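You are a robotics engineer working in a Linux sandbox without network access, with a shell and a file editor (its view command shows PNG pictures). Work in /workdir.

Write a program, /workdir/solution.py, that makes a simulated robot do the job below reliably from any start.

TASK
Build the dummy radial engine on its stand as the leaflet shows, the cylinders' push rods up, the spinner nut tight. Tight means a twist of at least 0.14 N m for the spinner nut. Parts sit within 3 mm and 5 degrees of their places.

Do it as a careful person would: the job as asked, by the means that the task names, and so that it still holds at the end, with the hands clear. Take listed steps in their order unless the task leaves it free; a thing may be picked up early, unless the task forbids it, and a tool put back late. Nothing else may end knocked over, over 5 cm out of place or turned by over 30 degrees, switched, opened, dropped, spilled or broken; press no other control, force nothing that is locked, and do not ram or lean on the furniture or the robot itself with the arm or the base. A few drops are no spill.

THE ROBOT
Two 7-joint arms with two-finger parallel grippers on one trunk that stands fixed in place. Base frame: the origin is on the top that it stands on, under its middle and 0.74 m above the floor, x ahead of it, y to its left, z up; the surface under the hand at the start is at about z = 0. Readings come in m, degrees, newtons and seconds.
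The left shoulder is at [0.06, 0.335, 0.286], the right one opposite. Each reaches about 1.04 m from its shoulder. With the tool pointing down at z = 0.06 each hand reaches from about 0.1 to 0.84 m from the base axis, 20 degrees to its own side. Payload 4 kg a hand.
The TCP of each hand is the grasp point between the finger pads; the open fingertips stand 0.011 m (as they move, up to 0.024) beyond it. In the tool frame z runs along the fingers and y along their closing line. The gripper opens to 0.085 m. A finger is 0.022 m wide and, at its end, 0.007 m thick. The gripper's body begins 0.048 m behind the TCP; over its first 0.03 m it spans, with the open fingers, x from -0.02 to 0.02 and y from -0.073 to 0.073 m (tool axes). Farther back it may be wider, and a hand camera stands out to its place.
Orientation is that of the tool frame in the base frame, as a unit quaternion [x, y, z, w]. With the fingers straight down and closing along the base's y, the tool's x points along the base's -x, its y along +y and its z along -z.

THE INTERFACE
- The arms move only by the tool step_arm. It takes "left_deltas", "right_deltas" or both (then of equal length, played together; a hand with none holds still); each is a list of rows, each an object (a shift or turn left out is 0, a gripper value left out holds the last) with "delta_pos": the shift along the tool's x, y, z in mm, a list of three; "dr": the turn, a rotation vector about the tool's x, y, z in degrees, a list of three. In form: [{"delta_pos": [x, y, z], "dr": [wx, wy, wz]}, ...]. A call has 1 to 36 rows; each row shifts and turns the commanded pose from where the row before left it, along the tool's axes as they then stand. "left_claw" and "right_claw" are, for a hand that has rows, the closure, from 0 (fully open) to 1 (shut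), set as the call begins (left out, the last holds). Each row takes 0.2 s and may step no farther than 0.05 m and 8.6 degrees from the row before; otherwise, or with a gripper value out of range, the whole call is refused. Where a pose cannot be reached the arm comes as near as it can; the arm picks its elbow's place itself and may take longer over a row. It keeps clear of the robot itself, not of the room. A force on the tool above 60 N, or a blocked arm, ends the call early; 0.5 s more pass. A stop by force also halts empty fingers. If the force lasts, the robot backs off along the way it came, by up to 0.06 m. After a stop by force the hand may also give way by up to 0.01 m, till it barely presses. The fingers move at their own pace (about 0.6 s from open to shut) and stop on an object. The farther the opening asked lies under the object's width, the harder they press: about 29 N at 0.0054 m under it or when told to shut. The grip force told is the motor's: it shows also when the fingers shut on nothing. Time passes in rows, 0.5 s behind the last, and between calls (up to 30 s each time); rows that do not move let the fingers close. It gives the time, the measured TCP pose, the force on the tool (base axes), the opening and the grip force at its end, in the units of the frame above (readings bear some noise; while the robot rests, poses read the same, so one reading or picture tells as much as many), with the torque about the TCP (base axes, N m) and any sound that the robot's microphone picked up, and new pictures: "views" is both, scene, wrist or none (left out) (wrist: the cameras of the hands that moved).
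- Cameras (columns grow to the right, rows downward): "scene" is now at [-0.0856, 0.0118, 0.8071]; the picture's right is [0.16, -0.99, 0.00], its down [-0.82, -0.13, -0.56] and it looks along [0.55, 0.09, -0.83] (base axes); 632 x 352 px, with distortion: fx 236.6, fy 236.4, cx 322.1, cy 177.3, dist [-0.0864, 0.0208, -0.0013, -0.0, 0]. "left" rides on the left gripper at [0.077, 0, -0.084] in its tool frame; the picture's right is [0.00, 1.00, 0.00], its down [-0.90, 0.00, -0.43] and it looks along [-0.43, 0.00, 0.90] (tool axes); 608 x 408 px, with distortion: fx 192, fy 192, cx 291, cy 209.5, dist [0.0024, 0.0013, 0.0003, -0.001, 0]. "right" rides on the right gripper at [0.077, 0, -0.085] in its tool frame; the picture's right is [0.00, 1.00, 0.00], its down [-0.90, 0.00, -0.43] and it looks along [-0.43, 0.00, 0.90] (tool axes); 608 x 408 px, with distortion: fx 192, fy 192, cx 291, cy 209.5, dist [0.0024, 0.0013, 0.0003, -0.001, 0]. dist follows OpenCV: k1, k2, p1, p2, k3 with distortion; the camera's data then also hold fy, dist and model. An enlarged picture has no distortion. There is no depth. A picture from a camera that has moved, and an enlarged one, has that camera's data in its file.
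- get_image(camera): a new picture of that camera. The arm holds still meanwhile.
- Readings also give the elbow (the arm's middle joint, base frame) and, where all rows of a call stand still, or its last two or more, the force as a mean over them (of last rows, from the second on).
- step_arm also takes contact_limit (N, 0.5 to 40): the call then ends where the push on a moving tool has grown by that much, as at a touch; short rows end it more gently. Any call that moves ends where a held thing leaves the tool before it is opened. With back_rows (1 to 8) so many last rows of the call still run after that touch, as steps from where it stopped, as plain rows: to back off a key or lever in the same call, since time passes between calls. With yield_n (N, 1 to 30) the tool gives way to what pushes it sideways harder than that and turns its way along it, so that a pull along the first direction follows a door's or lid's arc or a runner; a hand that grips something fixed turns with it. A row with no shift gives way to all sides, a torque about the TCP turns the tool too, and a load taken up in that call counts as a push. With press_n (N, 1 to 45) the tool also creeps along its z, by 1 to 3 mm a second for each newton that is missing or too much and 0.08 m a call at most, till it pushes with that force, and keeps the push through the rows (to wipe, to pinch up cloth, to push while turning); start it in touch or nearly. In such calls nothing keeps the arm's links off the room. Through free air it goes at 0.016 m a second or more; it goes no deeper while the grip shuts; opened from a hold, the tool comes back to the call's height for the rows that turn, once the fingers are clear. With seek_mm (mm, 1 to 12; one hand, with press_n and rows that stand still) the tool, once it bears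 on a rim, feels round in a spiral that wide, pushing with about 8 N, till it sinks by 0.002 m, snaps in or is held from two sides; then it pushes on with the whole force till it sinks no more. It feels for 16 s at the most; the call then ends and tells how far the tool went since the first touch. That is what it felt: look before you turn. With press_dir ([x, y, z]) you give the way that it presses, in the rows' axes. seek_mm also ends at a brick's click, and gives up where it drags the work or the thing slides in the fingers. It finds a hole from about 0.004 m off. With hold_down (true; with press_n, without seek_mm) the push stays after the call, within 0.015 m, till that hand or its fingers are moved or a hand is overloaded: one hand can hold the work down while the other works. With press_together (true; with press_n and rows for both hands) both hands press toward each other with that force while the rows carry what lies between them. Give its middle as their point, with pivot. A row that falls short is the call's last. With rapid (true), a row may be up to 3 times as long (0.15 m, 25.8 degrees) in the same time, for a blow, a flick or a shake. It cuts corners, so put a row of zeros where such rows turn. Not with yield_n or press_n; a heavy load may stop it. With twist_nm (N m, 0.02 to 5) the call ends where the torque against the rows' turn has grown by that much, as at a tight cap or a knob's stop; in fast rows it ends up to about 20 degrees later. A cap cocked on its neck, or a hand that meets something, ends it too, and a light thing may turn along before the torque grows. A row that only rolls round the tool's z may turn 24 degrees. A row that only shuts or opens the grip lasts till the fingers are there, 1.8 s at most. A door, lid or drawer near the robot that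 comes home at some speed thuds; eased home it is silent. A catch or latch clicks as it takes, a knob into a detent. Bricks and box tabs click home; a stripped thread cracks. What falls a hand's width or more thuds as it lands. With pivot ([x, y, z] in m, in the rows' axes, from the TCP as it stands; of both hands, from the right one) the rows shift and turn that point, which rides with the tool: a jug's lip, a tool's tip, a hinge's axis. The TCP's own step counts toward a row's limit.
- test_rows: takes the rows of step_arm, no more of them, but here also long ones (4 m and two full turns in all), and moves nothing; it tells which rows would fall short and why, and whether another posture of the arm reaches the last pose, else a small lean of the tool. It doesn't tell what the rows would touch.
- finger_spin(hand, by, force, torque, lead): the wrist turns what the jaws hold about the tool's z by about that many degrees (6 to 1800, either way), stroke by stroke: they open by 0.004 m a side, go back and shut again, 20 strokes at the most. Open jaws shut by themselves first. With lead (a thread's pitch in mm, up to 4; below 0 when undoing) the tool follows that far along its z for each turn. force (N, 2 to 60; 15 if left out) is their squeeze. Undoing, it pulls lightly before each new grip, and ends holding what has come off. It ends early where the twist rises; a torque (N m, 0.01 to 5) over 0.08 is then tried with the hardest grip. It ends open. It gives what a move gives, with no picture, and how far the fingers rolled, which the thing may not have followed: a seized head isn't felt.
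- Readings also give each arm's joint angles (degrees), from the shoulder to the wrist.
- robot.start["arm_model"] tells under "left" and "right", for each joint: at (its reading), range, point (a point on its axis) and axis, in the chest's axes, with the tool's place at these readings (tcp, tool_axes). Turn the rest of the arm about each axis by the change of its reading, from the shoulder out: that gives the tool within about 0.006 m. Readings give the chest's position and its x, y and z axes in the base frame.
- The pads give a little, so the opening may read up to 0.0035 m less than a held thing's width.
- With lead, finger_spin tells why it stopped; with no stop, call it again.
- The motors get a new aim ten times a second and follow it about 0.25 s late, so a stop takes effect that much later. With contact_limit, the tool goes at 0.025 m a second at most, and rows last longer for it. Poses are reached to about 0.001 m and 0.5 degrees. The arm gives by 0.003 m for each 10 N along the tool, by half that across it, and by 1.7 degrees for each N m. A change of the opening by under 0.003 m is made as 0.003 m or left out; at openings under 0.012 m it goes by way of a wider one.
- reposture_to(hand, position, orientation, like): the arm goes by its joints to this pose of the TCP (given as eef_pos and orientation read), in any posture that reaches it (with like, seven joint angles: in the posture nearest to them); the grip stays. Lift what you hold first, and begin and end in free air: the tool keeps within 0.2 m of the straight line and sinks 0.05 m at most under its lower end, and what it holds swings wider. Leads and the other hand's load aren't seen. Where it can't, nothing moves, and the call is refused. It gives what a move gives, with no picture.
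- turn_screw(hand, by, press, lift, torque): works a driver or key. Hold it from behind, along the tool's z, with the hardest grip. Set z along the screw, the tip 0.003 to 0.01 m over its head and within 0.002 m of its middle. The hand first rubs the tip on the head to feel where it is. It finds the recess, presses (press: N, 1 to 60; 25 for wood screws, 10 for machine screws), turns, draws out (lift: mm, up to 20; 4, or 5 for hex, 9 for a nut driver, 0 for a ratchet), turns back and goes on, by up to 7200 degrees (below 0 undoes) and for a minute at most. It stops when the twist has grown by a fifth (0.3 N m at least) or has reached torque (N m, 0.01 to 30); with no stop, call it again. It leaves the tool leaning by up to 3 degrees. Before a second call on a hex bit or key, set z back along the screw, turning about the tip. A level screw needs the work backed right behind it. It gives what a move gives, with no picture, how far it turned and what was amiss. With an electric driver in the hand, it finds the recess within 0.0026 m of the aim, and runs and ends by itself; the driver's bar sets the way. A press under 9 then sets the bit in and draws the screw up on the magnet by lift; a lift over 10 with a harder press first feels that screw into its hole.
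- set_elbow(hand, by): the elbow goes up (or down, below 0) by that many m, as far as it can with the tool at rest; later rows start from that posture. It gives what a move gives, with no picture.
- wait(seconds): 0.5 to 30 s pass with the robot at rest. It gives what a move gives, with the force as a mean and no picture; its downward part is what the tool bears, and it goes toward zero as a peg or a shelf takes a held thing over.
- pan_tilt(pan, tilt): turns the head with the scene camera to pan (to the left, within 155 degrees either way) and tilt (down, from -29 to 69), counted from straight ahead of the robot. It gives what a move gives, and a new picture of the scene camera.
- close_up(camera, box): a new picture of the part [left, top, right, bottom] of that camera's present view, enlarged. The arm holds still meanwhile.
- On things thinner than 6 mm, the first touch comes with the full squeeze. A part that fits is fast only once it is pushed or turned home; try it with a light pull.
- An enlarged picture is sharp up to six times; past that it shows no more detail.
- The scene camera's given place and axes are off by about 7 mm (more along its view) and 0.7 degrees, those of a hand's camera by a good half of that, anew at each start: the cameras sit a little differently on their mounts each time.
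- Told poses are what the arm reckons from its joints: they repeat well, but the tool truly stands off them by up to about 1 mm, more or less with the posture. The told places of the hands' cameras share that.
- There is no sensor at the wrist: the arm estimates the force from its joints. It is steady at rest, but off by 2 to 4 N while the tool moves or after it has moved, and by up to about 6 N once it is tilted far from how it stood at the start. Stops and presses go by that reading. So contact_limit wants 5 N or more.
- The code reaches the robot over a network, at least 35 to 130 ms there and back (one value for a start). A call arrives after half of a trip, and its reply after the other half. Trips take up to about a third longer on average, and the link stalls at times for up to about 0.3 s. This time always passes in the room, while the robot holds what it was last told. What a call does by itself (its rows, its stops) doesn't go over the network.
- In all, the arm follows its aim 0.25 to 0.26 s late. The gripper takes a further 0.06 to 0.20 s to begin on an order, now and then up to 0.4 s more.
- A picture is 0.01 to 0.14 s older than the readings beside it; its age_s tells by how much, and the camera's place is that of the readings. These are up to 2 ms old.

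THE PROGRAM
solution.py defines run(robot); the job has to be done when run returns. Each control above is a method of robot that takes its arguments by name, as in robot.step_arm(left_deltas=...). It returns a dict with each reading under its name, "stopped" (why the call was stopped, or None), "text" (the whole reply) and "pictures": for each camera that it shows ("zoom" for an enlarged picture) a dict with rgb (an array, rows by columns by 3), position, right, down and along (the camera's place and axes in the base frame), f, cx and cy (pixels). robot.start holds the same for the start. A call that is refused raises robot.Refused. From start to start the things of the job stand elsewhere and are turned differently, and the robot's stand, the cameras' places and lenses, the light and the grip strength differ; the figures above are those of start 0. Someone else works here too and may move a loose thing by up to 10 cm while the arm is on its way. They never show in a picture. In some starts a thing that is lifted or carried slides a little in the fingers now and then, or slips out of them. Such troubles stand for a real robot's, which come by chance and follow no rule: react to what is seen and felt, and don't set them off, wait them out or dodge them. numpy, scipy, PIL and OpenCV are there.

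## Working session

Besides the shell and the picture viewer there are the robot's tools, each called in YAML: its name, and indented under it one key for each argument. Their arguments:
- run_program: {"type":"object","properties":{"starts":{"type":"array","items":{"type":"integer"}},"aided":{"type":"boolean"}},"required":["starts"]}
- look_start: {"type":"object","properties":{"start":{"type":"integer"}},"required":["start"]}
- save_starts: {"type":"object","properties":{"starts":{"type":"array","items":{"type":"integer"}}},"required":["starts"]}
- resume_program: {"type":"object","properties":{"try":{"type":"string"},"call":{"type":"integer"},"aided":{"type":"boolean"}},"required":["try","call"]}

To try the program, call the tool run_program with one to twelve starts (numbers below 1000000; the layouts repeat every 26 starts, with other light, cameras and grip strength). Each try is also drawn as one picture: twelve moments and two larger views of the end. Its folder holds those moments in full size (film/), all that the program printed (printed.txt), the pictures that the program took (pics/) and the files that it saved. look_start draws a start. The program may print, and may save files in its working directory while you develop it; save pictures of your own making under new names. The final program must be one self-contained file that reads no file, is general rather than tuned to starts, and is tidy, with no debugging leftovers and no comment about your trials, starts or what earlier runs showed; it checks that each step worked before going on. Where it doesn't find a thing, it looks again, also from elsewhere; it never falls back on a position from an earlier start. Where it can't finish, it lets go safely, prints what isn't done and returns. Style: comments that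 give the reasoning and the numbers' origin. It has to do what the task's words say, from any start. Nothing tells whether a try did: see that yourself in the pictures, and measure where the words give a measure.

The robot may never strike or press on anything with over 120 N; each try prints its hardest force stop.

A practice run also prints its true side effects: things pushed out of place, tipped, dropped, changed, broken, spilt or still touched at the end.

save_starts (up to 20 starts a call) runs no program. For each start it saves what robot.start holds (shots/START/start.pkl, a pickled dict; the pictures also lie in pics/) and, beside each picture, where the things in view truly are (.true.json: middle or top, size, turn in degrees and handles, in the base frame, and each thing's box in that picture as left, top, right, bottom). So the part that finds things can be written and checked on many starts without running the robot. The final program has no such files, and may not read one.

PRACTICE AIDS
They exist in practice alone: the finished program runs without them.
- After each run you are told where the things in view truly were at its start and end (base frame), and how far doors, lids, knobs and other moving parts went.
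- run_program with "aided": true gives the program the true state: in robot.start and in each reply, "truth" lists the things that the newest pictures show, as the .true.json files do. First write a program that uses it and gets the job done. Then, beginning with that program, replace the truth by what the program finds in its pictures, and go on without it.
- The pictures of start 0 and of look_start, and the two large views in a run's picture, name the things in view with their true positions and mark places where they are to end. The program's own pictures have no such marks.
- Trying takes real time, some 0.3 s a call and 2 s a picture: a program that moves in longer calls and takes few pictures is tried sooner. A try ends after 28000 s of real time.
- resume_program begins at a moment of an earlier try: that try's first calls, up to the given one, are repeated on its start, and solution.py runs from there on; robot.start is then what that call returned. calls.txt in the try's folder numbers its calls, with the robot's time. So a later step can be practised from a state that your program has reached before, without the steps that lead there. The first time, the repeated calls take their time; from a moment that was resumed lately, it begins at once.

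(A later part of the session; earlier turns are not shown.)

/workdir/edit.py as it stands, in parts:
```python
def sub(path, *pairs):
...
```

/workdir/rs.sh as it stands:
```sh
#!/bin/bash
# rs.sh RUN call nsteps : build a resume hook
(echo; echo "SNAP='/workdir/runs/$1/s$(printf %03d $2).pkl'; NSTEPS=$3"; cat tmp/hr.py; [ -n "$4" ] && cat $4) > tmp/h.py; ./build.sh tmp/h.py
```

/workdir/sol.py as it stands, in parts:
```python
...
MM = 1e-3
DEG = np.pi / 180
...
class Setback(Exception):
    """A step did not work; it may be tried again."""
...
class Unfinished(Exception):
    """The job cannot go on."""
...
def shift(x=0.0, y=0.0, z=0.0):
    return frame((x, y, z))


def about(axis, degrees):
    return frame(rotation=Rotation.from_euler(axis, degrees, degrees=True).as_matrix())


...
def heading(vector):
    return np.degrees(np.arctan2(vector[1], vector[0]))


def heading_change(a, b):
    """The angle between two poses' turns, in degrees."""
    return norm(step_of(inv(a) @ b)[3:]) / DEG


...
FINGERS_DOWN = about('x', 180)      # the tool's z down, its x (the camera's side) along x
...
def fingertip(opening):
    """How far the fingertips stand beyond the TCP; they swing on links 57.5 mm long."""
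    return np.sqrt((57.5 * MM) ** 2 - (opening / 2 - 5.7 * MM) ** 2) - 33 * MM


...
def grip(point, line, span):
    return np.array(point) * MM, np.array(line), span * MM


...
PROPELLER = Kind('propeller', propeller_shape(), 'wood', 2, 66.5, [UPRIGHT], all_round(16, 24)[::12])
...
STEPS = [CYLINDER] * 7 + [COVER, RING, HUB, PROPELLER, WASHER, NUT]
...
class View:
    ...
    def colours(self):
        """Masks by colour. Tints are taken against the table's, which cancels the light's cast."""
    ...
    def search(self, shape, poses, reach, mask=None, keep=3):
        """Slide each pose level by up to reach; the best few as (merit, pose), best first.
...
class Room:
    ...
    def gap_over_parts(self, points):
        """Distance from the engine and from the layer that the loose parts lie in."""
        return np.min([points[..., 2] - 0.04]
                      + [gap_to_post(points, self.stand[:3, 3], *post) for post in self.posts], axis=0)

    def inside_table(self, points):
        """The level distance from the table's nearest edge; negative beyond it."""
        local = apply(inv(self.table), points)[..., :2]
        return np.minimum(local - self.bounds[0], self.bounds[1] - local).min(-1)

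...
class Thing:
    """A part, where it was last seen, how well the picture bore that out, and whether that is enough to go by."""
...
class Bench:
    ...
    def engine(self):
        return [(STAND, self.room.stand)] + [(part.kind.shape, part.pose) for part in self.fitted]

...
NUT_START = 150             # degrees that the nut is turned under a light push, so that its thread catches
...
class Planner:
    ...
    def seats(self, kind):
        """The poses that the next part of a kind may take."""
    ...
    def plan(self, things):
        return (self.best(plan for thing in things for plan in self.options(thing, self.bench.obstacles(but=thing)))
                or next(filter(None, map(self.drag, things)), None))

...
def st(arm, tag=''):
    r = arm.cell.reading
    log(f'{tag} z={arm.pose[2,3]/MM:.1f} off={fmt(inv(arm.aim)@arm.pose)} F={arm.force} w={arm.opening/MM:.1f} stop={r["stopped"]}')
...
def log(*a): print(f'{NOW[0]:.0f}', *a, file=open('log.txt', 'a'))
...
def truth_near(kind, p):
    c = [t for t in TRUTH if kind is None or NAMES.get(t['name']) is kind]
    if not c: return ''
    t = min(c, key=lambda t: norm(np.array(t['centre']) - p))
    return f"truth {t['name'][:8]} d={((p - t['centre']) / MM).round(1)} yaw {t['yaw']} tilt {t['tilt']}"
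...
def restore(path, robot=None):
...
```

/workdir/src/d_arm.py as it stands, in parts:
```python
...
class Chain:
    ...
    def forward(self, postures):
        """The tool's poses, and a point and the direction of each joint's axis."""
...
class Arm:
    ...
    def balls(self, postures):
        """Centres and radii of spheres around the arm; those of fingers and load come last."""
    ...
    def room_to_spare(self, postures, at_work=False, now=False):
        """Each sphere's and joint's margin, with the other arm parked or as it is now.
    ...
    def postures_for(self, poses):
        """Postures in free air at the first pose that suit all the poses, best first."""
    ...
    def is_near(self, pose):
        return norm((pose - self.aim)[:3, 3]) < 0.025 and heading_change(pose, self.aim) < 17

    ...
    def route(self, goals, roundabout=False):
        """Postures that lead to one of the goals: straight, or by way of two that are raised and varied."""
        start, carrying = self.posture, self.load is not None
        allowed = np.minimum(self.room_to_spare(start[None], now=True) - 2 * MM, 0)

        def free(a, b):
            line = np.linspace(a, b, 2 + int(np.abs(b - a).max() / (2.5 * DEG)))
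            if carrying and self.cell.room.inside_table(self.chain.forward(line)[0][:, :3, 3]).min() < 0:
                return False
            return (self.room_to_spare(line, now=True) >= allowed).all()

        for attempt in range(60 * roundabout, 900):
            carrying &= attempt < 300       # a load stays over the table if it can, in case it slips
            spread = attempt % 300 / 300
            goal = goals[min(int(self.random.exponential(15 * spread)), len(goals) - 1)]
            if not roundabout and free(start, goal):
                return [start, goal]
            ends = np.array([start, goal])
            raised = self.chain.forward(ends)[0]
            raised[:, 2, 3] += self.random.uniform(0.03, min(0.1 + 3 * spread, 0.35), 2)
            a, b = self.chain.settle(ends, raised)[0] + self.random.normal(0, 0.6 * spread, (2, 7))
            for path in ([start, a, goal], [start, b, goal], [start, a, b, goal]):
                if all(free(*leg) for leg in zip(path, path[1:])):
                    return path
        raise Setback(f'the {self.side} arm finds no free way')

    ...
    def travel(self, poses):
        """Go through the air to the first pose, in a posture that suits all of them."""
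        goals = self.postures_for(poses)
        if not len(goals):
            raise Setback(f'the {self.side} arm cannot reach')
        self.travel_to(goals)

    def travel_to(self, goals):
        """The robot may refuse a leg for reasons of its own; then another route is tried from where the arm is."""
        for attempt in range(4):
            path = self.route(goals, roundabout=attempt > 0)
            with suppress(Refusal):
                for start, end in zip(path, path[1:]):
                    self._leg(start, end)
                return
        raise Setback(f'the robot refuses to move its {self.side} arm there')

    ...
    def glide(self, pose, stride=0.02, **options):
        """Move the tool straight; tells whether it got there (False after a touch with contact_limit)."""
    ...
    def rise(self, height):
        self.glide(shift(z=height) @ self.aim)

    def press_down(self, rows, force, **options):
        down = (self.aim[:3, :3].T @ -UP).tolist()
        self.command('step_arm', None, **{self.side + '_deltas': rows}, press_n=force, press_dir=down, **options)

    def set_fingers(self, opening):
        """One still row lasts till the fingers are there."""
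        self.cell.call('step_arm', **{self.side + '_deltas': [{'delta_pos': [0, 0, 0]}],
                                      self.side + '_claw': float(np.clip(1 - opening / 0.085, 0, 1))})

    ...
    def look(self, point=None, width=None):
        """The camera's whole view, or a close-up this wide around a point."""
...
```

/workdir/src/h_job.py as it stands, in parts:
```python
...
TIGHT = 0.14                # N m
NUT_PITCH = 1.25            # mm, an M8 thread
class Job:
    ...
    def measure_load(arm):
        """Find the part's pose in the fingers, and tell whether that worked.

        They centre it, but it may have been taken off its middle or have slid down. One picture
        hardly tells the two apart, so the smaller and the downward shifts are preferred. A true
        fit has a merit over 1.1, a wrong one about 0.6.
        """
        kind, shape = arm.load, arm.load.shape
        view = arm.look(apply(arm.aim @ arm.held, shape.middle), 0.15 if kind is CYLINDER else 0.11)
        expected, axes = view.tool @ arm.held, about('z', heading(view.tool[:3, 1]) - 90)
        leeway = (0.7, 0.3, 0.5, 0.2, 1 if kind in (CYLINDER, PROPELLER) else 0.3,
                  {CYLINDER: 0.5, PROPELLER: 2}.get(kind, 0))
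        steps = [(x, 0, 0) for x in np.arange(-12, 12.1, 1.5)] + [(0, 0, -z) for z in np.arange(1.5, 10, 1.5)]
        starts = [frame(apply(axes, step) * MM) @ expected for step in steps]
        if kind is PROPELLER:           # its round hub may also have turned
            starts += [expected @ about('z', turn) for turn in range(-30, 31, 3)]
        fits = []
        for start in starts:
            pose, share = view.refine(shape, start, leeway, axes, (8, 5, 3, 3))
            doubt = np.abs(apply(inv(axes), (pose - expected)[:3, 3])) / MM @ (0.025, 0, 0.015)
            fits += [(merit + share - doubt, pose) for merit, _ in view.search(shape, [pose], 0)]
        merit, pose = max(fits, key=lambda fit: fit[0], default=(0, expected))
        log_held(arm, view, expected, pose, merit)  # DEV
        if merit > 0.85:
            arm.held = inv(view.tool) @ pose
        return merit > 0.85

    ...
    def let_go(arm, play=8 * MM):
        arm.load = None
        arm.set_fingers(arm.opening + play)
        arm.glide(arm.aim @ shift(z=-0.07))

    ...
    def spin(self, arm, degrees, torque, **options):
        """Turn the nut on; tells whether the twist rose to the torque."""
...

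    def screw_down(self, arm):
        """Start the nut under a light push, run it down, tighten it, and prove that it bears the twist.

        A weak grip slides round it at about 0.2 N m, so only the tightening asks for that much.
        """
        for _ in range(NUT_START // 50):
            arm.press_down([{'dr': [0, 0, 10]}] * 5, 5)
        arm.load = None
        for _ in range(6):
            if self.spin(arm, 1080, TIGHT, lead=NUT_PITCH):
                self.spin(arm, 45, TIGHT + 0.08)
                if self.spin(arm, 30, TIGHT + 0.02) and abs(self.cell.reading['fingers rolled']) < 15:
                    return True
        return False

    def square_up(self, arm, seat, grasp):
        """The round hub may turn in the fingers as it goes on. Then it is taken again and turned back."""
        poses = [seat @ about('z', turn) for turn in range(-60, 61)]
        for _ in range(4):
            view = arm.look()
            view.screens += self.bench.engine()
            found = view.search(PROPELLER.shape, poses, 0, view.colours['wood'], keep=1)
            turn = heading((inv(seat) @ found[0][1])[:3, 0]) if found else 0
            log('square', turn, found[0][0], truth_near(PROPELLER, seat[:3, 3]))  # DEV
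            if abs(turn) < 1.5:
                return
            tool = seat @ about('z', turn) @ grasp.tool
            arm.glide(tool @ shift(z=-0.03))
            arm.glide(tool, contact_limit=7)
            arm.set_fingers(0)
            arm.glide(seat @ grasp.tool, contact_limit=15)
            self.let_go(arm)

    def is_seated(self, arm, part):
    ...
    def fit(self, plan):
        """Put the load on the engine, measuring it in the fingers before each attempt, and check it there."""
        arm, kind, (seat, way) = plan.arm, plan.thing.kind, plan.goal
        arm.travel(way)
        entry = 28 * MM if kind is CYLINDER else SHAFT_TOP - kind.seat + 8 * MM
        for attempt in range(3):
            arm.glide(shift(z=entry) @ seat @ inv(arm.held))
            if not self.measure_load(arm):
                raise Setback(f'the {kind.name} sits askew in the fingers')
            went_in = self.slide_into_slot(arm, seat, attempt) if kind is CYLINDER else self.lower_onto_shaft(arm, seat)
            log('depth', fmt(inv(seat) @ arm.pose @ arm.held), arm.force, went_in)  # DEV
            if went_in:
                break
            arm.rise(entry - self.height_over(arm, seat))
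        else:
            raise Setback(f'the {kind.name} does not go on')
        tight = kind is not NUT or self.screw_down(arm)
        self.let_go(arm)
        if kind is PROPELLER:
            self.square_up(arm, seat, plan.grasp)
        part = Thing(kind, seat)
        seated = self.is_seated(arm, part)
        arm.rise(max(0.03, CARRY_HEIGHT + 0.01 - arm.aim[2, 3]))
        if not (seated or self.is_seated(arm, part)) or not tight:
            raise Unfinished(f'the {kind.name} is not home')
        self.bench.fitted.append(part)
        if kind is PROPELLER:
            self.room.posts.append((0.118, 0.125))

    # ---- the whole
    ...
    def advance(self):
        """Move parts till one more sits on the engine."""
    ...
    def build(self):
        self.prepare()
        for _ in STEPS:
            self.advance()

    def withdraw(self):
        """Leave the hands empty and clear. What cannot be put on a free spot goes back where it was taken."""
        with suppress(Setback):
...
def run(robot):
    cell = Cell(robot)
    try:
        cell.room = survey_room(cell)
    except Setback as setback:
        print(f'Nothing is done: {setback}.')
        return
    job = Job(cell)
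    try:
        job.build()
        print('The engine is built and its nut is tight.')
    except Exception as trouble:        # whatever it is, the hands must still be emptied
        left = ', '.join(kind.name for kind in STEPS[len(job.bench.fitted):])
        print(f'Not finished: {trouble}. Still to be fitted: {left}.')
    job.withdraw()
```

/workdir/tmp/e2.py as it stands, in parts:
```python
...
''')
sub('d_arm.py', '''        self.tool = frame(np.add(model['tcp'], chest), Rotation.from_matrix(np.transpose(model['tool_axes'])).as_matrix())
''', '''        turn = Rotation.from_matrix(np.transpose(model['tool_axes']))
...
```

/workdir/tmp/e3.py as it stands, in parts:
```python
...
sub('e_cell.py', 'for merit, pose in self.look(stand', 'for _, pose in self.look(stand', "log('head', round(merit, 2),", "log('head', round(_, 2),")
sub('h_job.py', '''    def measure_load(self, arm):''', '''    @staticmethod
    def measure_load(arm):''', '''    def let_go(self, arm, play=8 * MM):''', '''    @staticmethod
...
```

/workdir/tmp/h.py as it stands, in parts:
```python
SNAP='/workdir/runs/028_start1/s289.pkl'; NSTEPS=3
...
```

```bash
cd /workdir; cat src/c_view.py; sed -n 95,273p src/f_survey.py
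```

```text
# ---------------------------------------------------------------- pictures

TABLE_TINT = np.array([-0.29, -0.22])       # the green top's log(R/G), log(B/G) in white light


def matrix_of(picture):
    return np.array([[picture['f'], 0, picture['cx']], [0, picture['f'], picture['cy']], [0, 0, 1]])


class View:
    """One picture, free of distortion, with its camera's pose (x right, y down, z along)."""

    def __init__(self, picture, offset=np.zeros(3), correction=np.eye(4)):
        self.rgb, self.f = np.ascontiguousarray(picture['rgb']), picture['f']
        self.centre = np.array([picture['cx'], picture['cy']])
        if picture.get('dist') is not None:
            self.rgb = cv2.undistort(self.rgb, matrix_of(picture), np.asarray(picture['dist'], float))
        axes = np.column_stack([picture['right'], picture['down'], picture['along']])
        self.told = frame(picture['position'], Rotation.from_matrix(axes).as_matrix())
        self.pose = frame(offset) @ self.told @ correction
        self.size = np.array(self.rgb.shape[1::-1])
        self.screens = []           # (shape, pose) of things that may stand in front of others
        self.tool = None            # the pose of the hand that carries the camera

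    @property
    def eye(self):
        return self.pose[:3, 3]

    def project(self, points):
        local = apply(inv(self.pose), points)
        return local[..., :2] / np.maximum(local[..., 2:], 0.01) * self.f + self.centre

    def on_level(self, pixels, height):
        """Where the pixels' rays meet a level plane."""
        flat = (np.asarray(pixels, float) - self.centre) / self.f
        rays = np.concatenate([flat, np.ones_like(flat[..., :1])], -1) @ self.pose[:3, :3].T
        return self.eye + rays * (height - self.eye[2]) / np.minimum(rays[..., 2:], -1e-3)

    def scale(self, point):
        """Pixels per m at a point."""
        return self.f / max(apply(inv(self.pose), point)[2], 0.01)

    def shows(self, points, margin=0):
        pixels = self.project(points)
        return ((pixels >= margin) & (pixels <= self.size - 1 - margin)).all(-1)

    def frames(self, place, size):
        """Whether a thing of this size is wholly in the picture."""
        return self.shows(place, (size / 2 + 5 * MM) * self.scale(place))

    def sample(self, image, points):
        """An image's values where points appear; 0 outside the picture."""
        u, v = np.moveaxis(np.clip(self.project(points).round(), 0, self.size - 1).astype(int), -1, 0)
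        return image[v, u] * self.shows(points)

    def blank(self):
        return np.zeros(self.rgb.shape[:2], np.uint8)

    def hulls(self, clouds):
        """The mask of the convex hulls of some sets of points, cut off 10 mm in front of the camera."""
        mask = self.blank()
        for points in clouds:
            depth = apply(inv(self.pose), points)[:, 2] - 0.01
            front, rear = depth > 0, depth <= 0
            share = depth[front, None, None] / (depth[front, None, None] - depth[rear, None])
            cuts = points[front, None] + share * (points[rear] - points[front, None])
            if front.any():
                pixels = self.project(np.vstack([points[front], cuts.reshape(-1, 3)]))
                cv2.fillConvexPoly(mask, cv2.convexHull(np.clip(pixels, -30000, 30000).round().astype(np.int32)), 1)
        return mask

    def silhouette(self, shape, pose):
        return self.hulls(apply(pose, solid) for solid in shape.solids)

    def standing_out(self, shape, pose):
        """Where a shape differs from the table. Polished faces that throw the line of sight downward mirror it."""
        if not shape.polished:
            return self.silhouette(shape, pose)
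        hull, sight = shape.hulls[0], apply(pose, shape.middle) - self.eye
        normals = hull.equations[:, :3] @ pose[:3, :3].T
        rise = (sight[2] - 2 * (normals @ sight) * normals[:, 2]) / norm(sight)
        bright = (normals @ sight < 0) & (rise > -0.2)         # what is flatter passes over the table's edge
        return self.hulls([apply(pose, hull.points[hull.simplices[bright].ravel()])] if bright.any() else [])

    def balls(self, centres, radii):
        """The mask of spheres, each drawn as the hull of points on it."""
        ball = lathe((0, -1), (0.7, -0.7), (1, 0), (0.7, 0.7), (0, 1), sides=12) / MM
        return self.hulls(centre + radius * ball for centre, radius in zip(centres, radii)
                          if apply(inv(self.pose), centre)[2] > radius + 0.01)

    # ---- colours

    @cached_property
    def colours(self):
        """Masks by colour. Tints are taken against the table's, which cancels the light's cast."""
        logs = np.log(cv2.GaussianBlur(self.rgb.astype(np.float32), (0, 0), 1.2) + 4)
        tint = logs[..., ::2] - logs[..., 1:2]
        # A cast trades red for blue; whatever it is, the green top has less of the two together than all else.
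        table, table_tint = (tint.sum(2) < -0.25) & (np.ptp(tint, axis=2) < 0.5), TABLE_TINT
        for spread in (0.12, 0.08, 0.15):
            if table.mean() > 0.03:
                table_tint = np.median(tint[table], axis=0)
            table = norm(tint - table_tint, axis=2) < spread
        red, blue = np.moveaxis(tint - table_tint + TABLE_TINT, 2, 0)
        if table.any():                     # shadows keep 0.35 of the table's light, fins less
            light = logs[..., 1] - np.median(logs[..., 1][table])
            table &= (light > np.log(0.35)) & (light < np.log(2))
        return {'table': table,
                'grey': ~table & (np.abs(red) < 0.3) & (blue > -0.4) & (blue < 0.3),
                'gold': (blue < -0.75) & (blue < -0.55 - 0.75 * red),
                'wood': (red > 0.2) & (blue < -0.2) & (blue < 0.05 - 0.55 * red) & (blue > -0.55 - 0.75 * red),
                'blue': (blue > 0.35) & (red < -0.3),
                'red': (red > 0.5) & (blue > -0.35)}

    # ---- edges

    @cached_property
    def soft(self):
        """Smoothed, with the darks lifted so that edges in shadow count as well."""
        return cv2.GaussianBlur(np.sqrt(self.rgb.astype(np.float32) * 255), (0, 0), 1.0)

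    def expected_edges(self, shape, pose):
        """A shape's visible edge points, their pixels and the edges' normals in the picture."""
        points, tangents = shape.edges_seen(apply(inv(pose), self.eye))
        for screen, where in self.screens:
            free = ~screen.hides(apply(inv(where), self.eye), apply(inv(where) @ pose, points))
            points, tangents = points[free], tangents[free]
        pixels = self.project(apply(pose, points))
        along = self.project(apply(pose, points + 0.1 * MM * tangents)) - pixels
        return points, pixels, along[:, ::-1] * [-1, 1] / (norm(along, axis=1)[:, None] + 1e-12)

    def nearest_edges(self, pixels, normals, reach):
        """How far along each normal the likeliest edge lies (pixels; nan where there is none)."""
        steps = np.arange(-reach - 1, reach + 1.01, 0.5)
        line = pixels[:, None] + normals[:, None] * steps[:, None]
        aside = normals[:, None, ::-1] * [1, -1]
        profile = sum(cv2.remap(self.soft, (line + k * aside).astype(np.float32), None, cv2.INTER_LINEAR,
                                borderMode=cv2.BORDER_REPLICATE) for k in (-2, 0, 2)) / 3
        slope = norm(profile[:, 2:] - profile[:, :-2], axis=2)
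        before, here, after, steps = slope[:, :-2], slope[:, 1:-1], slope[:, 2:], steps[2:-2]
        peaks = (here >= before) & (here > after) & (here > 2)      # grain stays under 2 levels a pixel
        merit = peaks * np.sqrt(here) * np.exp(-(steps / reach) ** 2)
        best = np.arange(len(merit)), merit.argmax(1)
        fine = 0.25 * (before - after)[best] / np.minimum((before - 2 * here + after)[best], -1e-6)
        return np.where(merit[best] > 0, steps[best[1]] + fine, np.nan)

    def refine(self, shape, pose, leeway, axes=np.eye(4), reaches=(6, 4, 3, 3)):
        """Pull a shape's pose onto the picture's edges; also gives the share of edges that agree.

        leeway: how far it may be off along the x, y, z of axes (mm) and about them (degrees).
        """
        leeway = np.maximum(leeway, 1e-4) * np.repeat([MM, DEG], 3)
        pivot = frame(apply(pose, shape.middle), axes[:3, :3])
        local, step, share = inv(pivot) @ pose, np.zeros(6), 0.0
        for reach in reaches:
            points, pixels, normals = self.expected_edges(shape, pivot @ nudge(step) @ local)
            inside = ((pixels > 2) & (pixels < self.size - 3)).all(1)
            if inside.sum() < 20:
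                return pose, 0.0
            points, pixels, normals = apply(local, points[inside]), pixels[inside], normals[inside]
            gap = np.nan_to_num(self.nearest_edges(pixels, normals, reach), nan=1e3)
            slopes = np.column_stack([
                ((self.project(apply(pivot @ nudge(step + 1e-6 * unit), points)) - pixels) * normals).sum(1)
                for unit in np.eye(6)]) / 1e-6
            change = np.zeros(6)
            for _ in range(4):      # neighbouring points err alike, so each counts for a ninth
                weights = 1 / (1 + ((gap - slopes @ change) / max(1, reach / 3)) ** 2) ** 2 / 9
                change = np.linalg.solve(slopes.T @ (slopes * weights[:, None]) + np.diag(leeway ** -2),
                                         slopes.T @ (weights * gap) - step / leeway ** 2)
            step += change
            share = np.mean(np.abs(gap - slopes @ change) < 1.5)
        return pivot @ nudge(step) @ local, share

    def patch(self, point, radius):
        """The part of the picture around a point, at 0.7 mm a pixel or coarser, which is enough for searching."""
        pixel, half = self.project(point), radius * self.scale(point)
        low = np.clip(pixel - half, 0, self.size - 16).astype(int)
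        high = np.clip(pixel + half, low + 16, self.size).astype(int)
        factor = min(1.0, 1 / (0.7 * MM * self.scale(point)))
        patch = View.__new__(View)
        patch.cut = lambda image: cv2.resize(image[low[1]:high[1], low[0]:high[0]], None, fx=factor, fy=factor,
                                             interpolation=cv2.INTER_AREA)
        patch.rgb, patch.f = patch.cut(self.rgb), self.f * factor
        patch.centre = (self.centre - low + 0.5) * factor - 0.5
        patch.pose, patch.screens, patch.size = self.pose, self.screens, np.array(patch.rgb.shape[1::-1])
        return patch

    @cached_property
    def edge_maps(self):
        """For eight directions of the normal: how well each pixel passes for such an edge."""
        dx, dy = (cv2.Sobel(self.soft, cv2.CV_32F, k, 1 - k) / 8 for k in (1, 0))
        whole = (dx ** 2 + dy ** 2).sum(2) + 1e-6
        maps = []
        for a in np.arange(8) * np.pi / 8:
            across = ((dx * np.cos(a) + dy * np.sin(a)) ** 2).sum(2)
            maps.append((across / whole) ** 2 * np.sqrt(whole) / (np.sqrt(whole) + 6))
        return np.array(maps, np.float32)

    def search(self, shape, poses, reach, mask=None, keep=3):
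        """Slide each pose level by up to reach; the best few as (merit, pose), best first.

        The merit is the edges' mean response and, with a mask, how much more of the silhouette
        it fills than of a band around it.
        """
        middle = apply(poses[0], shape.middle)
        patch = self.patch(middle, 1.3 * (shape.radius + reach) + 5 * MM)
        span = int(reach * patch.scale(middle)) + 1
        band = max(2, int(3 * MM * patch.scale(middle)))
        maps = np.pad(patch.edge_maps, ((0, 0), (span, span), (span, span)))
        windows = np.lib.stride_tricks.sliding_window_view(maps, (2 * span + 1,) * 2, axis=(1, 2))
        if mask is not None:
            mask = np.pad(patch.cut(mask.astype(np.float32)), span)
        found = []
        for pose in poses:
            _, pixels, normals = patch.expected_edges(shape, pose)
            inside = ((pixels >= 0) & (pixels <= patch.size - 1)).all(1)
            if inside.sum() < max(20, len(inside) / 3):
                continue
            some = np.flatnonzero(inside)[::max(1, inside.sum() // 150)]
            u, v = pixels[some].round().astype(int).T
            bins = np.round(np.arctan2(normals[some, 1], normals[some, 0]) * 8 / np.pi).astype(int) % 8
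            merit = windows[bins, v, u].mean(0)
            if mask is not None and (body := patch.standing_out(shape, pose)).any():
                grown = cv2.dilate(body, np.ones((2 * band + 1,) * 2, np.uint8))
                x, y, w, h = cv2.boundingRect(grown)
                weights = body / body.sum() - (grown - body) / max(1, (grown - body).sum())
                merit = merit + cv2.matchTemplate(mask[y:y + h + 2 * span, x:x + w + 2 * span],
                                                  weights[y:y + h, x:x + w].astype(np.float32), cv2.TM_CCORR)
            row, column = np.unravel_index(merit.argmax(), merit.shape)
            middle = apply(pose, shape.middle)
            moved = patch.on_level(patch.project(middle) + [column - span, row - span], middle[2])
            found.append((float(merit.max()), frame(moved - middle) @ pose))
        return sorted(found, key=lambda item: -item[0])[:keep]
    count, labels, stats, centres = cv2.connectedComponentsWithStats(closed)
    places, found = view.on_level(centres, 0.012), []
    thickness = cv2.distanceTransform(closed, cv2.DIST_L2, 3)
    for k in range(1, count):
        scale = view.scale(places[k])
        if (stats[k, cv2.CC_STAT_AREA] > max(least_area * scale ** 2, 8)
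                and thickness[labels == k].max() > 2.5 * MM * scale):
            found.append((labels == k, places[k], stats[k, 2:4].max() / scale))
    return found


def match(view, kind, rest, blob, place, reach):
    """The best fit of a part that rests so near a place: (how well it explains the blob, thing).

    A thing's merit adds up its edges' response, its silhouette's contrast and the share of edges
    that agree. True parts reach 1.6 to 2.5, other things about 1.4.
    """
    shape, on_peg = kind.shape, kind is WASHER and rest[2, 3] > 0.01
    mask = view.colours['blue'] if on_peg else ~view.colours['table']
    is_round = kind not in (CYLINDER, PROPELLER) and abs(rest[2, 2]) > 0.95
    turns = [0] if is_round else range(0, 180, 3) if kind is PROPELLER else range(0, 360, 10)
    poses = [frame(place * [1, 1, 0]) @ about('z', turn) @ rest for turn in turns]
    fits = [(0, None)]
    for _, pose in view.search(shape, poses, reach, mask):
        pose, share = view.refine(shape, pose, (2, 2, 0, 0, 0, 0 if is_round else 5))
        body = view.silhouette(shape, pose) > 0
        explained = (body & blob).sum() / max(1, (mask & blob).sum())
        if explained > 0.2 and view.colours[kind.colour][body].sum() > 0.3 * view.standing_out(shape, pose).sum():
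            fits += [(merit + share + min(explained, 0.9) - 0.2 * on_peg, Thing(kind, pose, merit + share))
                     for merit, _ in view.search(shape, [pose], 0, mask)]
    return max(fits, key=lambda fit: fit[0])


def identify(view, blob, kinds, hint=None):
    """The part and the pose that best explain a blob; None if nothing fits. hint: a thing seen there before."""
    fits = [(0, None)]
    if hint and view.silhouette(hint.kind.shape, hint.pose)[blob].any():
        score, thing = match(view, hint.kind, frame(hint.middle * [-1, -1, 0]) @ hint.pose, blob, hint.middle, 0.01)
        # Where two looks agree, a poor view will do: from low down the flat faces mirror the table.
        if thing and hint.sure and norm(thing.middle - hint.middle) < 6 * MM:
            score, thing.merit = score + 0.35, thing.merit + 0.2
        fits.append((score, thing))
    for usual in True, False:
        for kind in kinds:
            colour = view.colours[kind.colour] & blob
            patches = blobs(view, colour, 80 * MM ** 2)
            if not patches or colour.sum() < 0.25 * blob.sum() * (kind is not WASHER):
                continue
            v, u = np.nonzero(colour)
            place, size = view.on_level([u.mean(), v.mean()], 0.012), max(patch[2] for patch in patches)
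            reach = np.clip(abs(size / 2 - kind.shape.radius) + 6 * MM, 8 * MM + kind.shape.radius / 5, 0.05)
            for rest in kind.rests[:kind.usual] if usual else kind.rests[kind.usual:]:
                score, thing = match(view, kind, rest, blob, place, reach)
                # A part lies in an unusual way only after a fall, so that has to fit clearly better.
                fits.append((score - 0.15 * (not usual), thing))
        if max(fit[0] for fit in fits) > 2.9:
            break
    RIVALS[:] = [(f[1].kind.name[:3], float(round(f[0], 2))) for f in sorted(fits, key=lambda item: -item[0])[:3] if f[1]]  # DEV
    thing = max(fits, key=lambda fit: fit[0])[1]
    return thing if thing and thing.merit > 1.5 else None


def grown(mask, pixels):
    return cv2.dilate(mask.astype(np.uint8), np.ones((2 * int(pixels) + 3,) * 2, np.uint8)) > 0


class Bench:
    """What lies on the table and what sits on the engine."""

    def __init__(self, cell):
        self.cell, self.room = cell, cell.room
        self.things, self.fitted = [], []
        self.peg = []               # the (shape, pose) of the washer's holder, once it has been seen
        self.strangers = []         # the (place, outline) of blobs that no part explains

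    @property
    def due(self):
        return STEPS[len(self.fitted)]

    def loose(self, kind):
        return [thing for thing in self.things if thing.kind is kind and thing.sure]

    def complete(self):
        """Whether all parts that are still to be fitted have been found."""
        rest = STEPS[len(self.fitted):]
        return all(len(self.loose(kind)) >= rest.count(kind) for kind in rest)

    def engine(self):
        return [(STAND, self.room.stand)] + [(part.kind.shape, part.pose) for part in self.fitted]

    def engine_shape(self):
        local = inv(self.room.stand)
        return Shape([apply(local @ pose, solid) for shape, pose in self.engine() for solid in shape.solids],
                     spacing=2.5 * MM)

    def obstacles(self, but=None):
        """Points on all that the hand must not touch."""
        items = [(thing.kind.shape, thing.pose) for thing in self.things if thing is not but]
        items += self.engine() + [(FOOT, self.room.stand)] + self.peg
        return np.vstack([apply(pose, shape.cloud) for shape, pose in items])

    def open_table(self, view):
        """The mask of the table's top as far as nothing but loose parts can hide it."""
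        pixels = np.stack(np.meshgrid(*map(np.arange, view.size)), -1)
        green = view.colours['table'] & (self.room.inside_table(view.on_level(pixels, 0)) > -0.03)
        green, top = cv2.morphologyEx(green.astype(np.uint8), cv2.MORPH_OPEN, np.ones((5, 5), np.uint8)), view.blank()
        if green.any():
            cv2.fillConvexPoly(top, cv2.convexHull(cv2.findNonZero(green)), 1)
        hidden = grown(top == 0, 1) | self.cell.robot_in(view)
        for shape, pose in self.engine() + [(FOOT, self.room.stand), (LEAFLET, self.room.leaflet)]:
            hidden |= grown(view.silhouette(shape, pose), (8 if shape is LEAFLET else 3) * MM * view.scale(pose[:3, 3]))
        return ~hidden

    def unexplained(self, view, open_table):
        """Blobs on the table that no known thing accounts for."""
        known = view.blank() > 0
        for shape, pose in self.peg:
            known |= grown(view.silhouette(shape, pose), 2) & ~view.colours['blue']
        for thing in self.things:
            known |= grown(view.silhouette(thing.kind.shape, thing.pose), 4 * MM * view.scale(thing.middle))
        return [blob for blob in blobs(view, open_table & ~view.colours['table'] & ~known) if blob[2] < 0.3]

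    def survey(self, camera, around, radius, again=None):
        """Bring the things near a point up to date: forget those that are gone, identify what is new.

        again: a known thing that is to be made out anew.
        """
        whole = camera.look()
        open_table = self.open_table(whole)
        for thing in [thing for thing in self.things if norm(thing.middle - around) < radius]:
            body = whole.standing_out(thing.kind.shape, thing.pose) > 0
            bare = (body & open_table & whole.colours['table']).sum() > 0.45 * body.sum()
            if thing is again or bare and whole.tool is not None:
                self.things.remove(thing)
                if thing is not again: log('gone', thing.kind.name, thing.middle.round(3))  # DEV
        queue = sorted((blob[1:] for blob in self.unexplained(whole, open_table) if norm(blob[1] - around) < radius),
                       key=lambda blob: norm(blob[0] - around))
        log_survey(self, whole, open_table, queue)  # DEV
        while queue:
            place, size = queue.pop(0)
            view = camera.look(place, max(0.16, 2 * size, 0.6 * norm(place - whole.eye)))
            self.read(view, place, around, radius, again)
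            queue = [blob for blob in queue if not view.frames(*blob)]

    def read(self, view, target, around, radius, hint):
        """Identify the new blobs in a close-up; one of parts that touch falls apart in a second round."""
        open_table, tried = self.open_table(view), []
        view.screens.append((PLATE, self.room.stand))
        while fresh := [blob for blob in self.unexplained(view, open_table) if norm(blob[1] - around) < radius
                        and (view.frames(*blob[1:]) or norm(blob[1] - target) < 0.03)
                        and all(norm(blob[1] - place) > 5 * MM for place in tried)]:
            blob, place, _ = min(fresh, key=lambda blob: norm(blob[1] - target))
            tried.append(place)
            thing = identify(view, blob, dict.fromkeys(STEPS[len(self.fitted):]), hint)
            log_found(view, blob, thing, hint)  # DEV
            self.strangers = [old for old in self.strangers if norm(old[0] - place) > 0.03]
            if thing is None:
                self.strangers.append((place, view.on_level(np.argwhere(blob)[::10, ::-1], 0.012)))
                continue
            # Only a hand's camera is exact. A part may pass for another with a merit up to 1.9, or 2.2 if half hidden.
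            aimed_at = hint is not None and norm(thing.middle - hint.middle) < 0.03
            half_hidden = (grown(blob, 0) & ~open_table).any()
            thing.sure = view.tool is not None and (thing.merit > (2.2 if half_hidden else 1.9) or aimed_at)
            same = [old for old in self.things if norm(old.middle - thing.middle) < 0.024]
            if thing.sure or not any(old.sure for old in same):
                self.things = [old for old in self.things if old not in same] + [thing]
            if thing.sure and thing.kind is WASHER and thing.pose[2, 3] > 0.01:
                self.peg = [(PEG, frame(thing.pose[:3, 3] * [1, 1, 0]))]

    def refine_leaflet(self, view):
        """A calibrated hand camera places the leaflet better than the head does."""
        mask = np.where(self.cell.robot_in(view), 0.5, ~view.colours['table'])
        for mm, degrees in (12, 2), (4, 0.7):
            poses = [self.room.leaflet @ shift(x * mm * MM, y * mm * MM) @ about('z', turn * degrees)
                     for x, y, turn in product(range(-2, 3), repeat=3)]
            for merit, pose in view.search(LEAFLET, poses, 0, mask, keep=1):
                log('leaflet', round(merit, 2), fmt(inv(self.room.leaflet) @ pose))  # DEV
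                if merit > 1:
                    self.room.leaflet = pose
```

```bash
cd /workdir; ls runs/037_start328 | head; tail -45 runs/037_start328/calls.txt | cut -c1-260; cat runs/037_start328/printed.txt
```

```text
calls.txt
film
film.png
pics
printed.txt
solution.py
424 728.2 s get_image
425 728.4 s close_up
426 730.7 s step_arm
427 733.2 s step_arm
428 734.9 s step_arm
429 737.0 s step_arm
430 739.1 s reposture_to
431 742.1 s reposture_to
432 745.3 s reposture_to
433 746.3 s reposture_to
434 747.8 s step_arm
435 748.0 s close_up
436 749.9 s step_arm
437 751.1 s step_arm
438 752.3 s step_arm
439 753.9 s step_arm
440 755.4 s reposture_to
441 758.0 s reposture_to
442 759.1 s step_arm
443 759.2 s get_image
444 759.5 s close_up
445 761.2 s step_arm
446 763.7 s step_arm
447 764.9 s step_arm
448 766.4 s step_arm
449 767.7 s reposture_to
450 773.0 s reposture_to
451 774.2 s step_arm
452 774.4 s close_up
453 775.4 s step_arm
454 776.8 s step_arm
455 778.9 s step_arm
456 780.9 s step_arm
457 782.9 s step_arm
458 854.7 s finger_spin
459 925.8 s finger_spin
460 952.0 s finger_spin
461 963.3 s finger_spin
462 974.7 s finger_spin
463 975.8 s step_arm
464 977.2 s step_arm
465 977.4 s close_up
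466 978.5 s step_arm
467 981.2 s wait
468 984.8 s reposture_to
Setback: the spinner nut slipped out.
Setback: the spinner nut slipped out.
The engine is built and its nut is tight.
```

```bash
cd /workdir; cp -r src tmp/src_036; cat > e1.py <<'EOF'
from edit import sub
sub('d_arm.py',
'''        start, carrying = self.posture, self.load is not None
        allowed = np.minimum(self.room_to_spare(start[None], now=True) - 2 * MM, 0)

        def free(a, b):
            line = np.linspace(a, b, 2 + int(np.abs(b - a).max() / (2.5 * DEG)))
            if carrying and self.cell.room.inside_table(self.chain.forward(line)[0][:, :3, 3]).min() < 0:
                return False
            return (self.room_to_spare(line, now=True) >= allowed).all()

        for attempt in range(60 * roundabout, 900):
            carrying &= attempt < 300       # a load stays over the table if it can, in case it slips
            spread = attempt % 300 / 300
            goal = goals[min(int(self.random.exponential(15 * spread)), len(goals) - 1)]
            if not roundabout and free(start, goal):
                return [start, goal]
''',
'''        start, room = self.posture, self.cell.room
        allowed = np.minimum(self.room_to_spare(start[None], now=True) - 2 * MM, 0)

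        def free(a, b):
            line = np.vstack([start, goal, np.linspace(a, b, 2 + int(np.abs(b - a).max() / (2.5 * DEG)))])
            if (self.room_to_spare(line, now=True) < allowed).any():
                return False
            places, (centres, radii) = self.chain.forward(line)[0][:, :3, 3], self.balls(line)
            # A load stays over the table if it can, in case it slips.
            if self.load and attempt < 300 and room.inside_table(places).min() < 0:
                return False
            # The lightest graze turns the propeller, so from either end on the headroom is to grow to 20 mm.
            headroom = (room.gap_over_parts(centres) - radii).min(1)
            wanted = (headroom[:2, None] + norm(places - places[:2, None], axis=2) / 5).min(0)
            return attempt >= 600 or (headroom + 2 * MM > np.minimum(wanted, 0.02)).all()

        for attempt in range(60 * roundabout, 1200):
            spread = attempt % 300 / 300
            goal = goals[min(int(self.random.exponential(15 * spread)), len(goals) - 1)]
            if not roundabout and free(start, goal):
                return [start, goal]
''',
'''    def travel_to(self, goals):
''',
'''    def travel_any(self, ways):
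        """Go to the first pose of that way which needs the least turn of the hand and is in reach; gives the way."""
        ways = sorted(ways, key=lambda way: heading_change(way[0], self.aim))
        way = next((way for way in ways if len(self.postures_for(way))), ways[0])
        self.travel(way)
        return way

    def travel_to(self, goals):
''')
sub('h_job.py',
'''    def screw_down(self, arm):
        """Start the nut under a light push, run it down, tighten it, and prove that it bears the twist.

        A weak grip slides round it at about 0.2 N m, so only the tightening asks for that much.
        """
        for _ in range(NUT_START // 50):
            arm.press_down([{'dr': [0, 0, 10]}] * 5, 5)
        arm.load = None
        for _ in range(6):
''',
'''    def start_nut(self, arm):
        """Catch the thread under a light push, and give the nut two of its six turns.

        That is the last moment at which the propeller is free, so the hand leaves the nut to see to it.
        """
        for _ in range(NUT_START // 50):
            arm.press_down([{'dr': [0, 0, 10]}] * 5, 5)
        arm.load = None
        self.spin(arm, 720, TIGHT, lead=NUT_PITCH)
        on_nut = arm.aim
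        self.let_go(arm)
        with suppress(Setback):             # the last check tells what came of it
            self.square_up(arm)
        if not arm.is_near(on_nut @ shift(z=-0.07)):
            grips = [on_nut @ about('z', turn) for turn in range(0, 360, 30)]
            _, on_nut = arm.travel_any([grip @ shift(z=-0.07), grip] for grip in grips)
        arm.glide(on_nut, contact_limit=7)

    def screw_down(self, arm):
        """Run the nut down, tighten it, and prove that it bears the twist.

        A weak grip slides round it at about 0.2 N m, so only the tightening asks for that much.
        """
        self.start_nut(arm)
        for _ in range(6):
''',
'''    def square_up(self, arm, seat, grasp):
        """The round hub may turn in the fingers as it goes on. Then it is taken again and turned back."""
        poses = [seat @ about('z', turn) for turn in range(-60, 61)]
        for _ in range(4):
            view = arm.look()
            view.screens += self.bench.engine()
            found = view.search(PROPELLER.shape, poses, 0, view.colours['wood'], keep=1)
            turn = heading((inv(seat) @ found[0][1])[:3, 0]) if found else 0
            log('square', turn, found[0][0], truth_near(PROPELLER, seat[:3, 3]))  # DEV
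            if abs(turn) < 1.5:
                return
            tool = seat @ about('z', turn) @ grasp.tool
            arm.glide(tool @ shift(z=-0.03))
            arm.glide(tool, contact_limit=7)
            arm.set_fingers(0)
            arm.glide(seat @ grasp.tool, contact_limit=15)
            self.let_go(arm)
''',
'''    def propeller_turn(self, arm):
        """By how many degrees the propeller stands off its place. A true fit has a merit of 1.2 or more."""
        view, seat = arm.look(), self.planner.seats(PROPELLER)[0]
        view.screens += self.bench.engine()
        poses = [seat @ about('z', turn) for turn in range(-90, 90)]
        for merit, pose in view.search(PROPELLER.shape, poses, 0, view.colours['wood'], keep=1):
            log('square', round(heading((inv(seat) @ pose)[:3, 0])), round(merit, 2), truth_near(PROPELLER, seat[:3, 3]))  # DEV
            if merit > 0.7:
                return heading((inv(seat) @ pose)[:3, 0])
        raise Setback('the propeller cannot be made out on the engine')

    def square_up(self, arm):
        """If the propeller has turned, lead it back with the fingers astride a blade.

        They stop 2 mm short of it on each side where it is widest, since a twisted blade rolls in a grip.
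        """
        seat = self.planner.seats(PROPELLER)[0]
        holds = [about('z', blade) @ shift(65 * MM, 0, fingertip(28 * MM) - 1 * MM) @ about('z', side) @ FINGERS_DOWN
                 for blade, side in product((0, 180), repeat=2)]
        for _ in range(3):
            if abs(turn := self.propeller_turn(arm)) < 2.5:
                return
            angles = np.linspace(turn, 0, 2 + int(abs(turn) / 15))
            arcs = [[seat @ about('z', angle) @ hold for angle in angles] for hold in holds]
            _, astride, *arc, above = arm.travel_any([shift(z=0.08) @ arc[0], *arc, shift(z=0.08) @ arc[-1]]
                                                     for arc in arcs)
            arm.set_fingers(45 * MM)
            if arm.glide(astride, contact_limit=7) or norm((arm.aim - astride)[:3, 3]) < 2 * MM:
                arm.set_fingers(28 * MM)
                st(arm, 'astride')  # DEV
                for pose in arc:
                    arm.glide(pose, stride=4 * MM)
                st(arm, 'led')  # DEV
                arm.set_fingers(45 * MM)
            arm.rise(above[2, 3] - arm.aim[2, 3])
''',
'''        if kind is PROPELLER:
            self.square_up(arm, seat, plan.grasp)
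        part = Thing(kind, seat)
''',
'''        if kind is PROPELLER:
            self.room.posts.append((0.118, 0.125))
            with suppress(Setback):
                self.square_up(arm)
        part = Thing(kind, seat)
''',
'''        self.bench.fitted.append(part)
        if kind is PROPELLER:
            self.room.posts.append((0.118, 0.125))
''',
'''        self.bench.fitted.append(part)
''',
'''        for _ in STEPS:
            self.advance()
''',
'''        for _ in STEPS:
            self.advance()
        if abs(self.propeller_turn(self.builder)) > 5:
            raise Unfinished('the propeller has turned under the nut')
''')
EOF
cat edit.py; python e1.py; ./build.sh; python -c "import sol"; ls runs/035_start235 | grep pkl | grep ^s; W=170 ./lg.sh 035_start235 400 900
```

```text
def sub(path, *pairs):
    s=open('/workdir/src/'+path).read()
    for a,b in zip(pairs[::2],pairs[1::2]):
        if isinstance(a,tuple):
            assert s.count(a[0])==1,(path,a[0],s.count(a[0]))
            i=s.index(a[0]); j=s.index(a[1],i) if a[1] else len(s); s=s[:i]+b+s[j:]
        else:
            assert s.count(a)==1,(path,a,s.count(a))
            s=s.replace(a,b)
    open('/workdir/src/'+path,'w').write(s)
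s050.pkl
s072.pkl
s094.pkl
s103.pkl
s132.pkl
s154.pkl
s176.pkl
s198.pkl
s215.pkl
s237.pkl
s256.pkl
s276.pkl
s295.pkl
s314.pkl
s334.pkl
s350.pkl
400 PLAN ignition ring left [0.305 0.114 0.005] span 46 leans [0.] open 62 cost 13 
408 survey 63 1
408 found 64 ignition ring yaw -0 up 1.00 m 2.75 [0.305 0.114 0.005] [ign:3.8 ign:3.45] ignition d=[-0.5 0.8 0. ] yaw -147.0 tilt 0
408 glide margin [0.054]
414 shut z=24.0 off=[[0.44 0.55 -0.2 ] [-0.24 -0.08 -0.16]] F=[0.8 1.4 -1.7] w=46.1 stop=None
420 held 65 ignition ring 1.57 [[-0.33 0.04 -0.24] [0.03 -0.01 -0. ]] w=46.1 ignition d=[0.6 0.9 -0.1] yaw -147.0 tilt 0
425 depth [[-0.03 0.26 0.84] [-0.01 -0.14 0.06]] [1.3 1.1 2.3] True
428 FITTED 66 ignition ring 0.96 [[0.02 0.46 1.11] [-0.29 0.04 0.1 ]] ignition d=[-0.4 0.3 -0.5] yaw -147.0 tilt 0
429 PLAN drive hub left [0.116 0.148 0.006] span 26 leans [15.] open 42 cost 28 
435 survey 67 1
435 found 68 drive hub yaw 0 up 1.00 m 2.81 [0.117 0.148 0.006] [dri:3.86 dri:3.49 spi:2.44] drive hu d=[-0.4 0.2 -0. ] yaw 49.0 tilt 0
435 glide margin [0.026]
441 shut z=27.9 off=[[0.16 -0.08 0.17] [-0.01 0.08 -0.08]] F=[0.1 2.2 1.5] w=25.2 stop=None
447 held 69 drive hub 1.3 [[0.25 0.04 -0.26] [0.01 0.04 0. ]] w=25.2 drive hu d=[0.1 0.5 -0.1] yaw 49.0 tilt 0
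450 caught 26.5
456 ! step_arm stopped in row 3 (left hand): it sank and bears again, or is held from two sides; the commanded pose is now the measured one None [(array([0.451, 0.204, 0.
456 depth [[-0.32 0.24 0.32] [0.62 -0.64 -0.19]] [0.3 0.3 6.3] True
459 FITTED 70 drive hub 0.82 [[-0.15 -0.27 0.11] [-0.2 -0.01 0.02]] drive hu d=[-0.4 0.3 -0.5] yaw 39.0 tilt 0
461 PLAN propeller left [0.373 0.386 0.006] span 24 leans [0.] open 40 cost 15 
470 survey 71 1
470 found 72 propeller yaw -164 up 1.00 m 2.64 [0.373 0.387 0.006] [pro:3.69 pro:3.35 spi:1.36] wooden p d=[0.1 0.5 -0. ] yaw 16.0 tilt 0
470 glide margin [0.056]
476 shut z=26.2 off=[[0.01 0.22 -0.09] [0. 0. -0.09]] F=[1.3 1.5 1.9] w=24.0 stop=None
482 held 73 propeller 1.25 [[0.08 0.05 0.08] [0. -0.15 1.34]] w=24.0 wooden p d=[0.2 -0.4 0.2] yaw 0.0 tilt 0
486 depth [[-0.25 -0.03 0.21] [0.23 -0.15 -0.06]] [-0.1 0.9 2.8] True
489 square 1.0000000000000002 1.2983179092407227 wooden p d=[-0.4 0.3 -6.5] yaw 1.0 tilt 0
489 FITTED 74 propeller 0.74 [[-0.16 -0.21 0.03] [-0.04 -0.12 0.75]] wooden p d=[-0.4 0.3 -0.5] yaw 1.0 tilt 0
492 PLAN washer left [0.183 0.304 0.016] span 24 leans [30.] open 40 cost 46 
504 survey 75 1
504 found 76 washer yaw 0 up 1.00 m 2.57 [0.183 0.305 0.016] [was:3.42 was:3.09 was:1.99] propelle d=[0.3 -0.4 0. ] yaw 171.0 tilt 0
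504 glide margin [0.001]
510 shut z=37.1 off=[[0.17 0.24 -0.16] [-0.11 0.18 0. ]] F=[3. 0.7 1.6] w=23.6 stop=None
512 REFUSED left [0.7, 31.4, -51.2, 136.7, 31.5, 59.8, 160.8] [16.5, 35.4, -24.7, 67.8, 22.6, 107.2, -159.6] other [10.0, -0.3, 10.0, 90.3, 0.5, 20.0, 130.9]
533 held 77 washer 1.61 [[0.15 0.03 0.09] [-0. -0.01 -0. ]] w=23.6 propelle d=[-0.2 -0.1 -0.4] yaw 172.0 tilt 2
535 depth [[0.08 0.43 4.92] [0.07 -0.12 0.15]] [0.8 -0.3 0.7] True
538 FITTED 78 washer 0.86 [[0.31 -0.15 0.24] [0.01 -0. -0. ]] propelle d=[-0.4 0.3 -0.5] yaw 173.0 tilt 0
539 PLAN spinner nut left [0.613 0.406 0.013] span 26 leans [-30. 60.] open 42 cost 136 fetch 
552 survey 79 1
552 found 80 spinner nut yaw -149 up 0.00 m 2.40 [0.613 0.404 0.013] [spi:3.45 spi:3.07 spi:2.79] spinner d=[-0.6 -0.7 -0. ] yaw -148.0 tilt 90
552 glide margin [0.025]
559 shut z=31.0 off=[[-0.31 0.35 0.44] [-0.3 0.1 -0.06]] F=[-0.6 -1.6 -0.4] w=26.0 stop=None
569 held 81 spinner nut 1.45 [[-0.14 0.03 -0.4 ] [0. 0. 0.]] w=26.0 spinner d=[0.2 0.4 0.2] yaw 87.0 tilt 0
572 set down z=24.9 off=[[0. 0. 0.] [0. 0. -0.]] F=[0.1 2.3 0.6] w=26.0 stop=touch
574 PLAN spinner nut left [0.63 0.27 0.016] span 26 leans [0.] open 42 cost 14 
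580 survey 82 1
580 found 83 spinner nut yaw -92 up 1.00 m 2.27 [0.63 0.271 0.017] [spi:3.32 spi:2.92 spi:2.13] spinner d=[0.3 -0.4 -0.5] yaw 87.0 tilt 0
580 glide margin [0.057]
586 shut z=26.9 off=[[-0.17 -0.35 0.1 ] [-0.23 -0.11 0.03]] F=[1.1 0.7 2. ] w=24.8 stop=None
593 held 84 spinner nut 1.4 [[0.37 0.03 0.05] [0.01 -0.01 -0. ]] w=24.8 spinner d=[-0. -0.3 0.3] yaw 89.0 tilt 0
596 depth [[0.58 0.43 8.46] [0. 0.01 0.02]] [0.5 0.6 1.5] True
673 spin 0.14 None 910.0
744 spin 0.14 None 900.0
778 ! finger_spin the twist at the wrist rose to the torque asked for None []
778 spin 0.14 the twist at the wrist rose to the torque asked for 181.0
790 ! finger_spin the twist at the wrist rose to the torque asked for None []
790 spin 0.22000000000000003 the twist at the wrist rose to the torque asked for 2.0
802 ! finger_spin the twist at the wrist rose to the torque asked for None []
802 spin 0.16 the twist at the wrist rose to the torque asked for 1.0
804 FITTED 85 spinner nut 0.89 [[0.16 0. 0.19] [-0.32 -0.07 -0.01]] spinner d=[-0.4 0.3 -1. ] yaw 92.0 tilt 0
805 PRINT The engine is built and its nut is tight.
```

```bash
cd /workdir; cat > e1.py <<'EOF'
from edit import sub
sub('h_job.py',
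'''        left = ', '.join(kind.name for kind in STEPS[len(job.bench.fitted):])
''',
'''        left = ', '.join(kind.name for kind in STEPS[len(job.bench.fitted):]) or 'nothing'
''')
EOF
python e1.py
cat > tmp/turn.py <<'EOF'

def upset_propeller(job, offs):
    arm, true_seats = job.builder, job.planner.seats
    arm.travel_any([[shift(z=.18) @ job.room.stand @ about('z', t) @ FINGERS_DOWN] for t in range(0, 360, 30)])
    for off in offs:
        log('TEST turn to', off)
        job.planner.seats = lambda kind: [s @ about('z', off) for s in true_seats(kind)]
        job.square_up(arm)
    del job.planner.seats
def run(robot):
    job = restore(SNAP, robot)
    upset_propeller(job, (30, -45, -37, 50, -25))
    job.advance()
    log('end', job.propeller_turn(job.builder))
    job.withdraw()
EOF
./rs.sh 035_start235 334 1 tmp/turn.py; tail -5 solution.py; sed -n 330,338p runs/035_start235/calls.txt
```

```text
    job = restore(SNAP, robot)
    upset_propeller(job, (30, -45, -37, 50, -25))
    job.advance()
    log('end', job.propeller_turn(job.builder))
    job.withdraw()
330 535.3 s step_arm
331 536.3 s step_arm
332 537.7 s step_arm
333 537.8 s close_up
334 538.9 s step_arm
335 551.5 s reposture_to
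336 552.5 s step_arm
337 552.6 s get_image
338 552.8 s close_up
```

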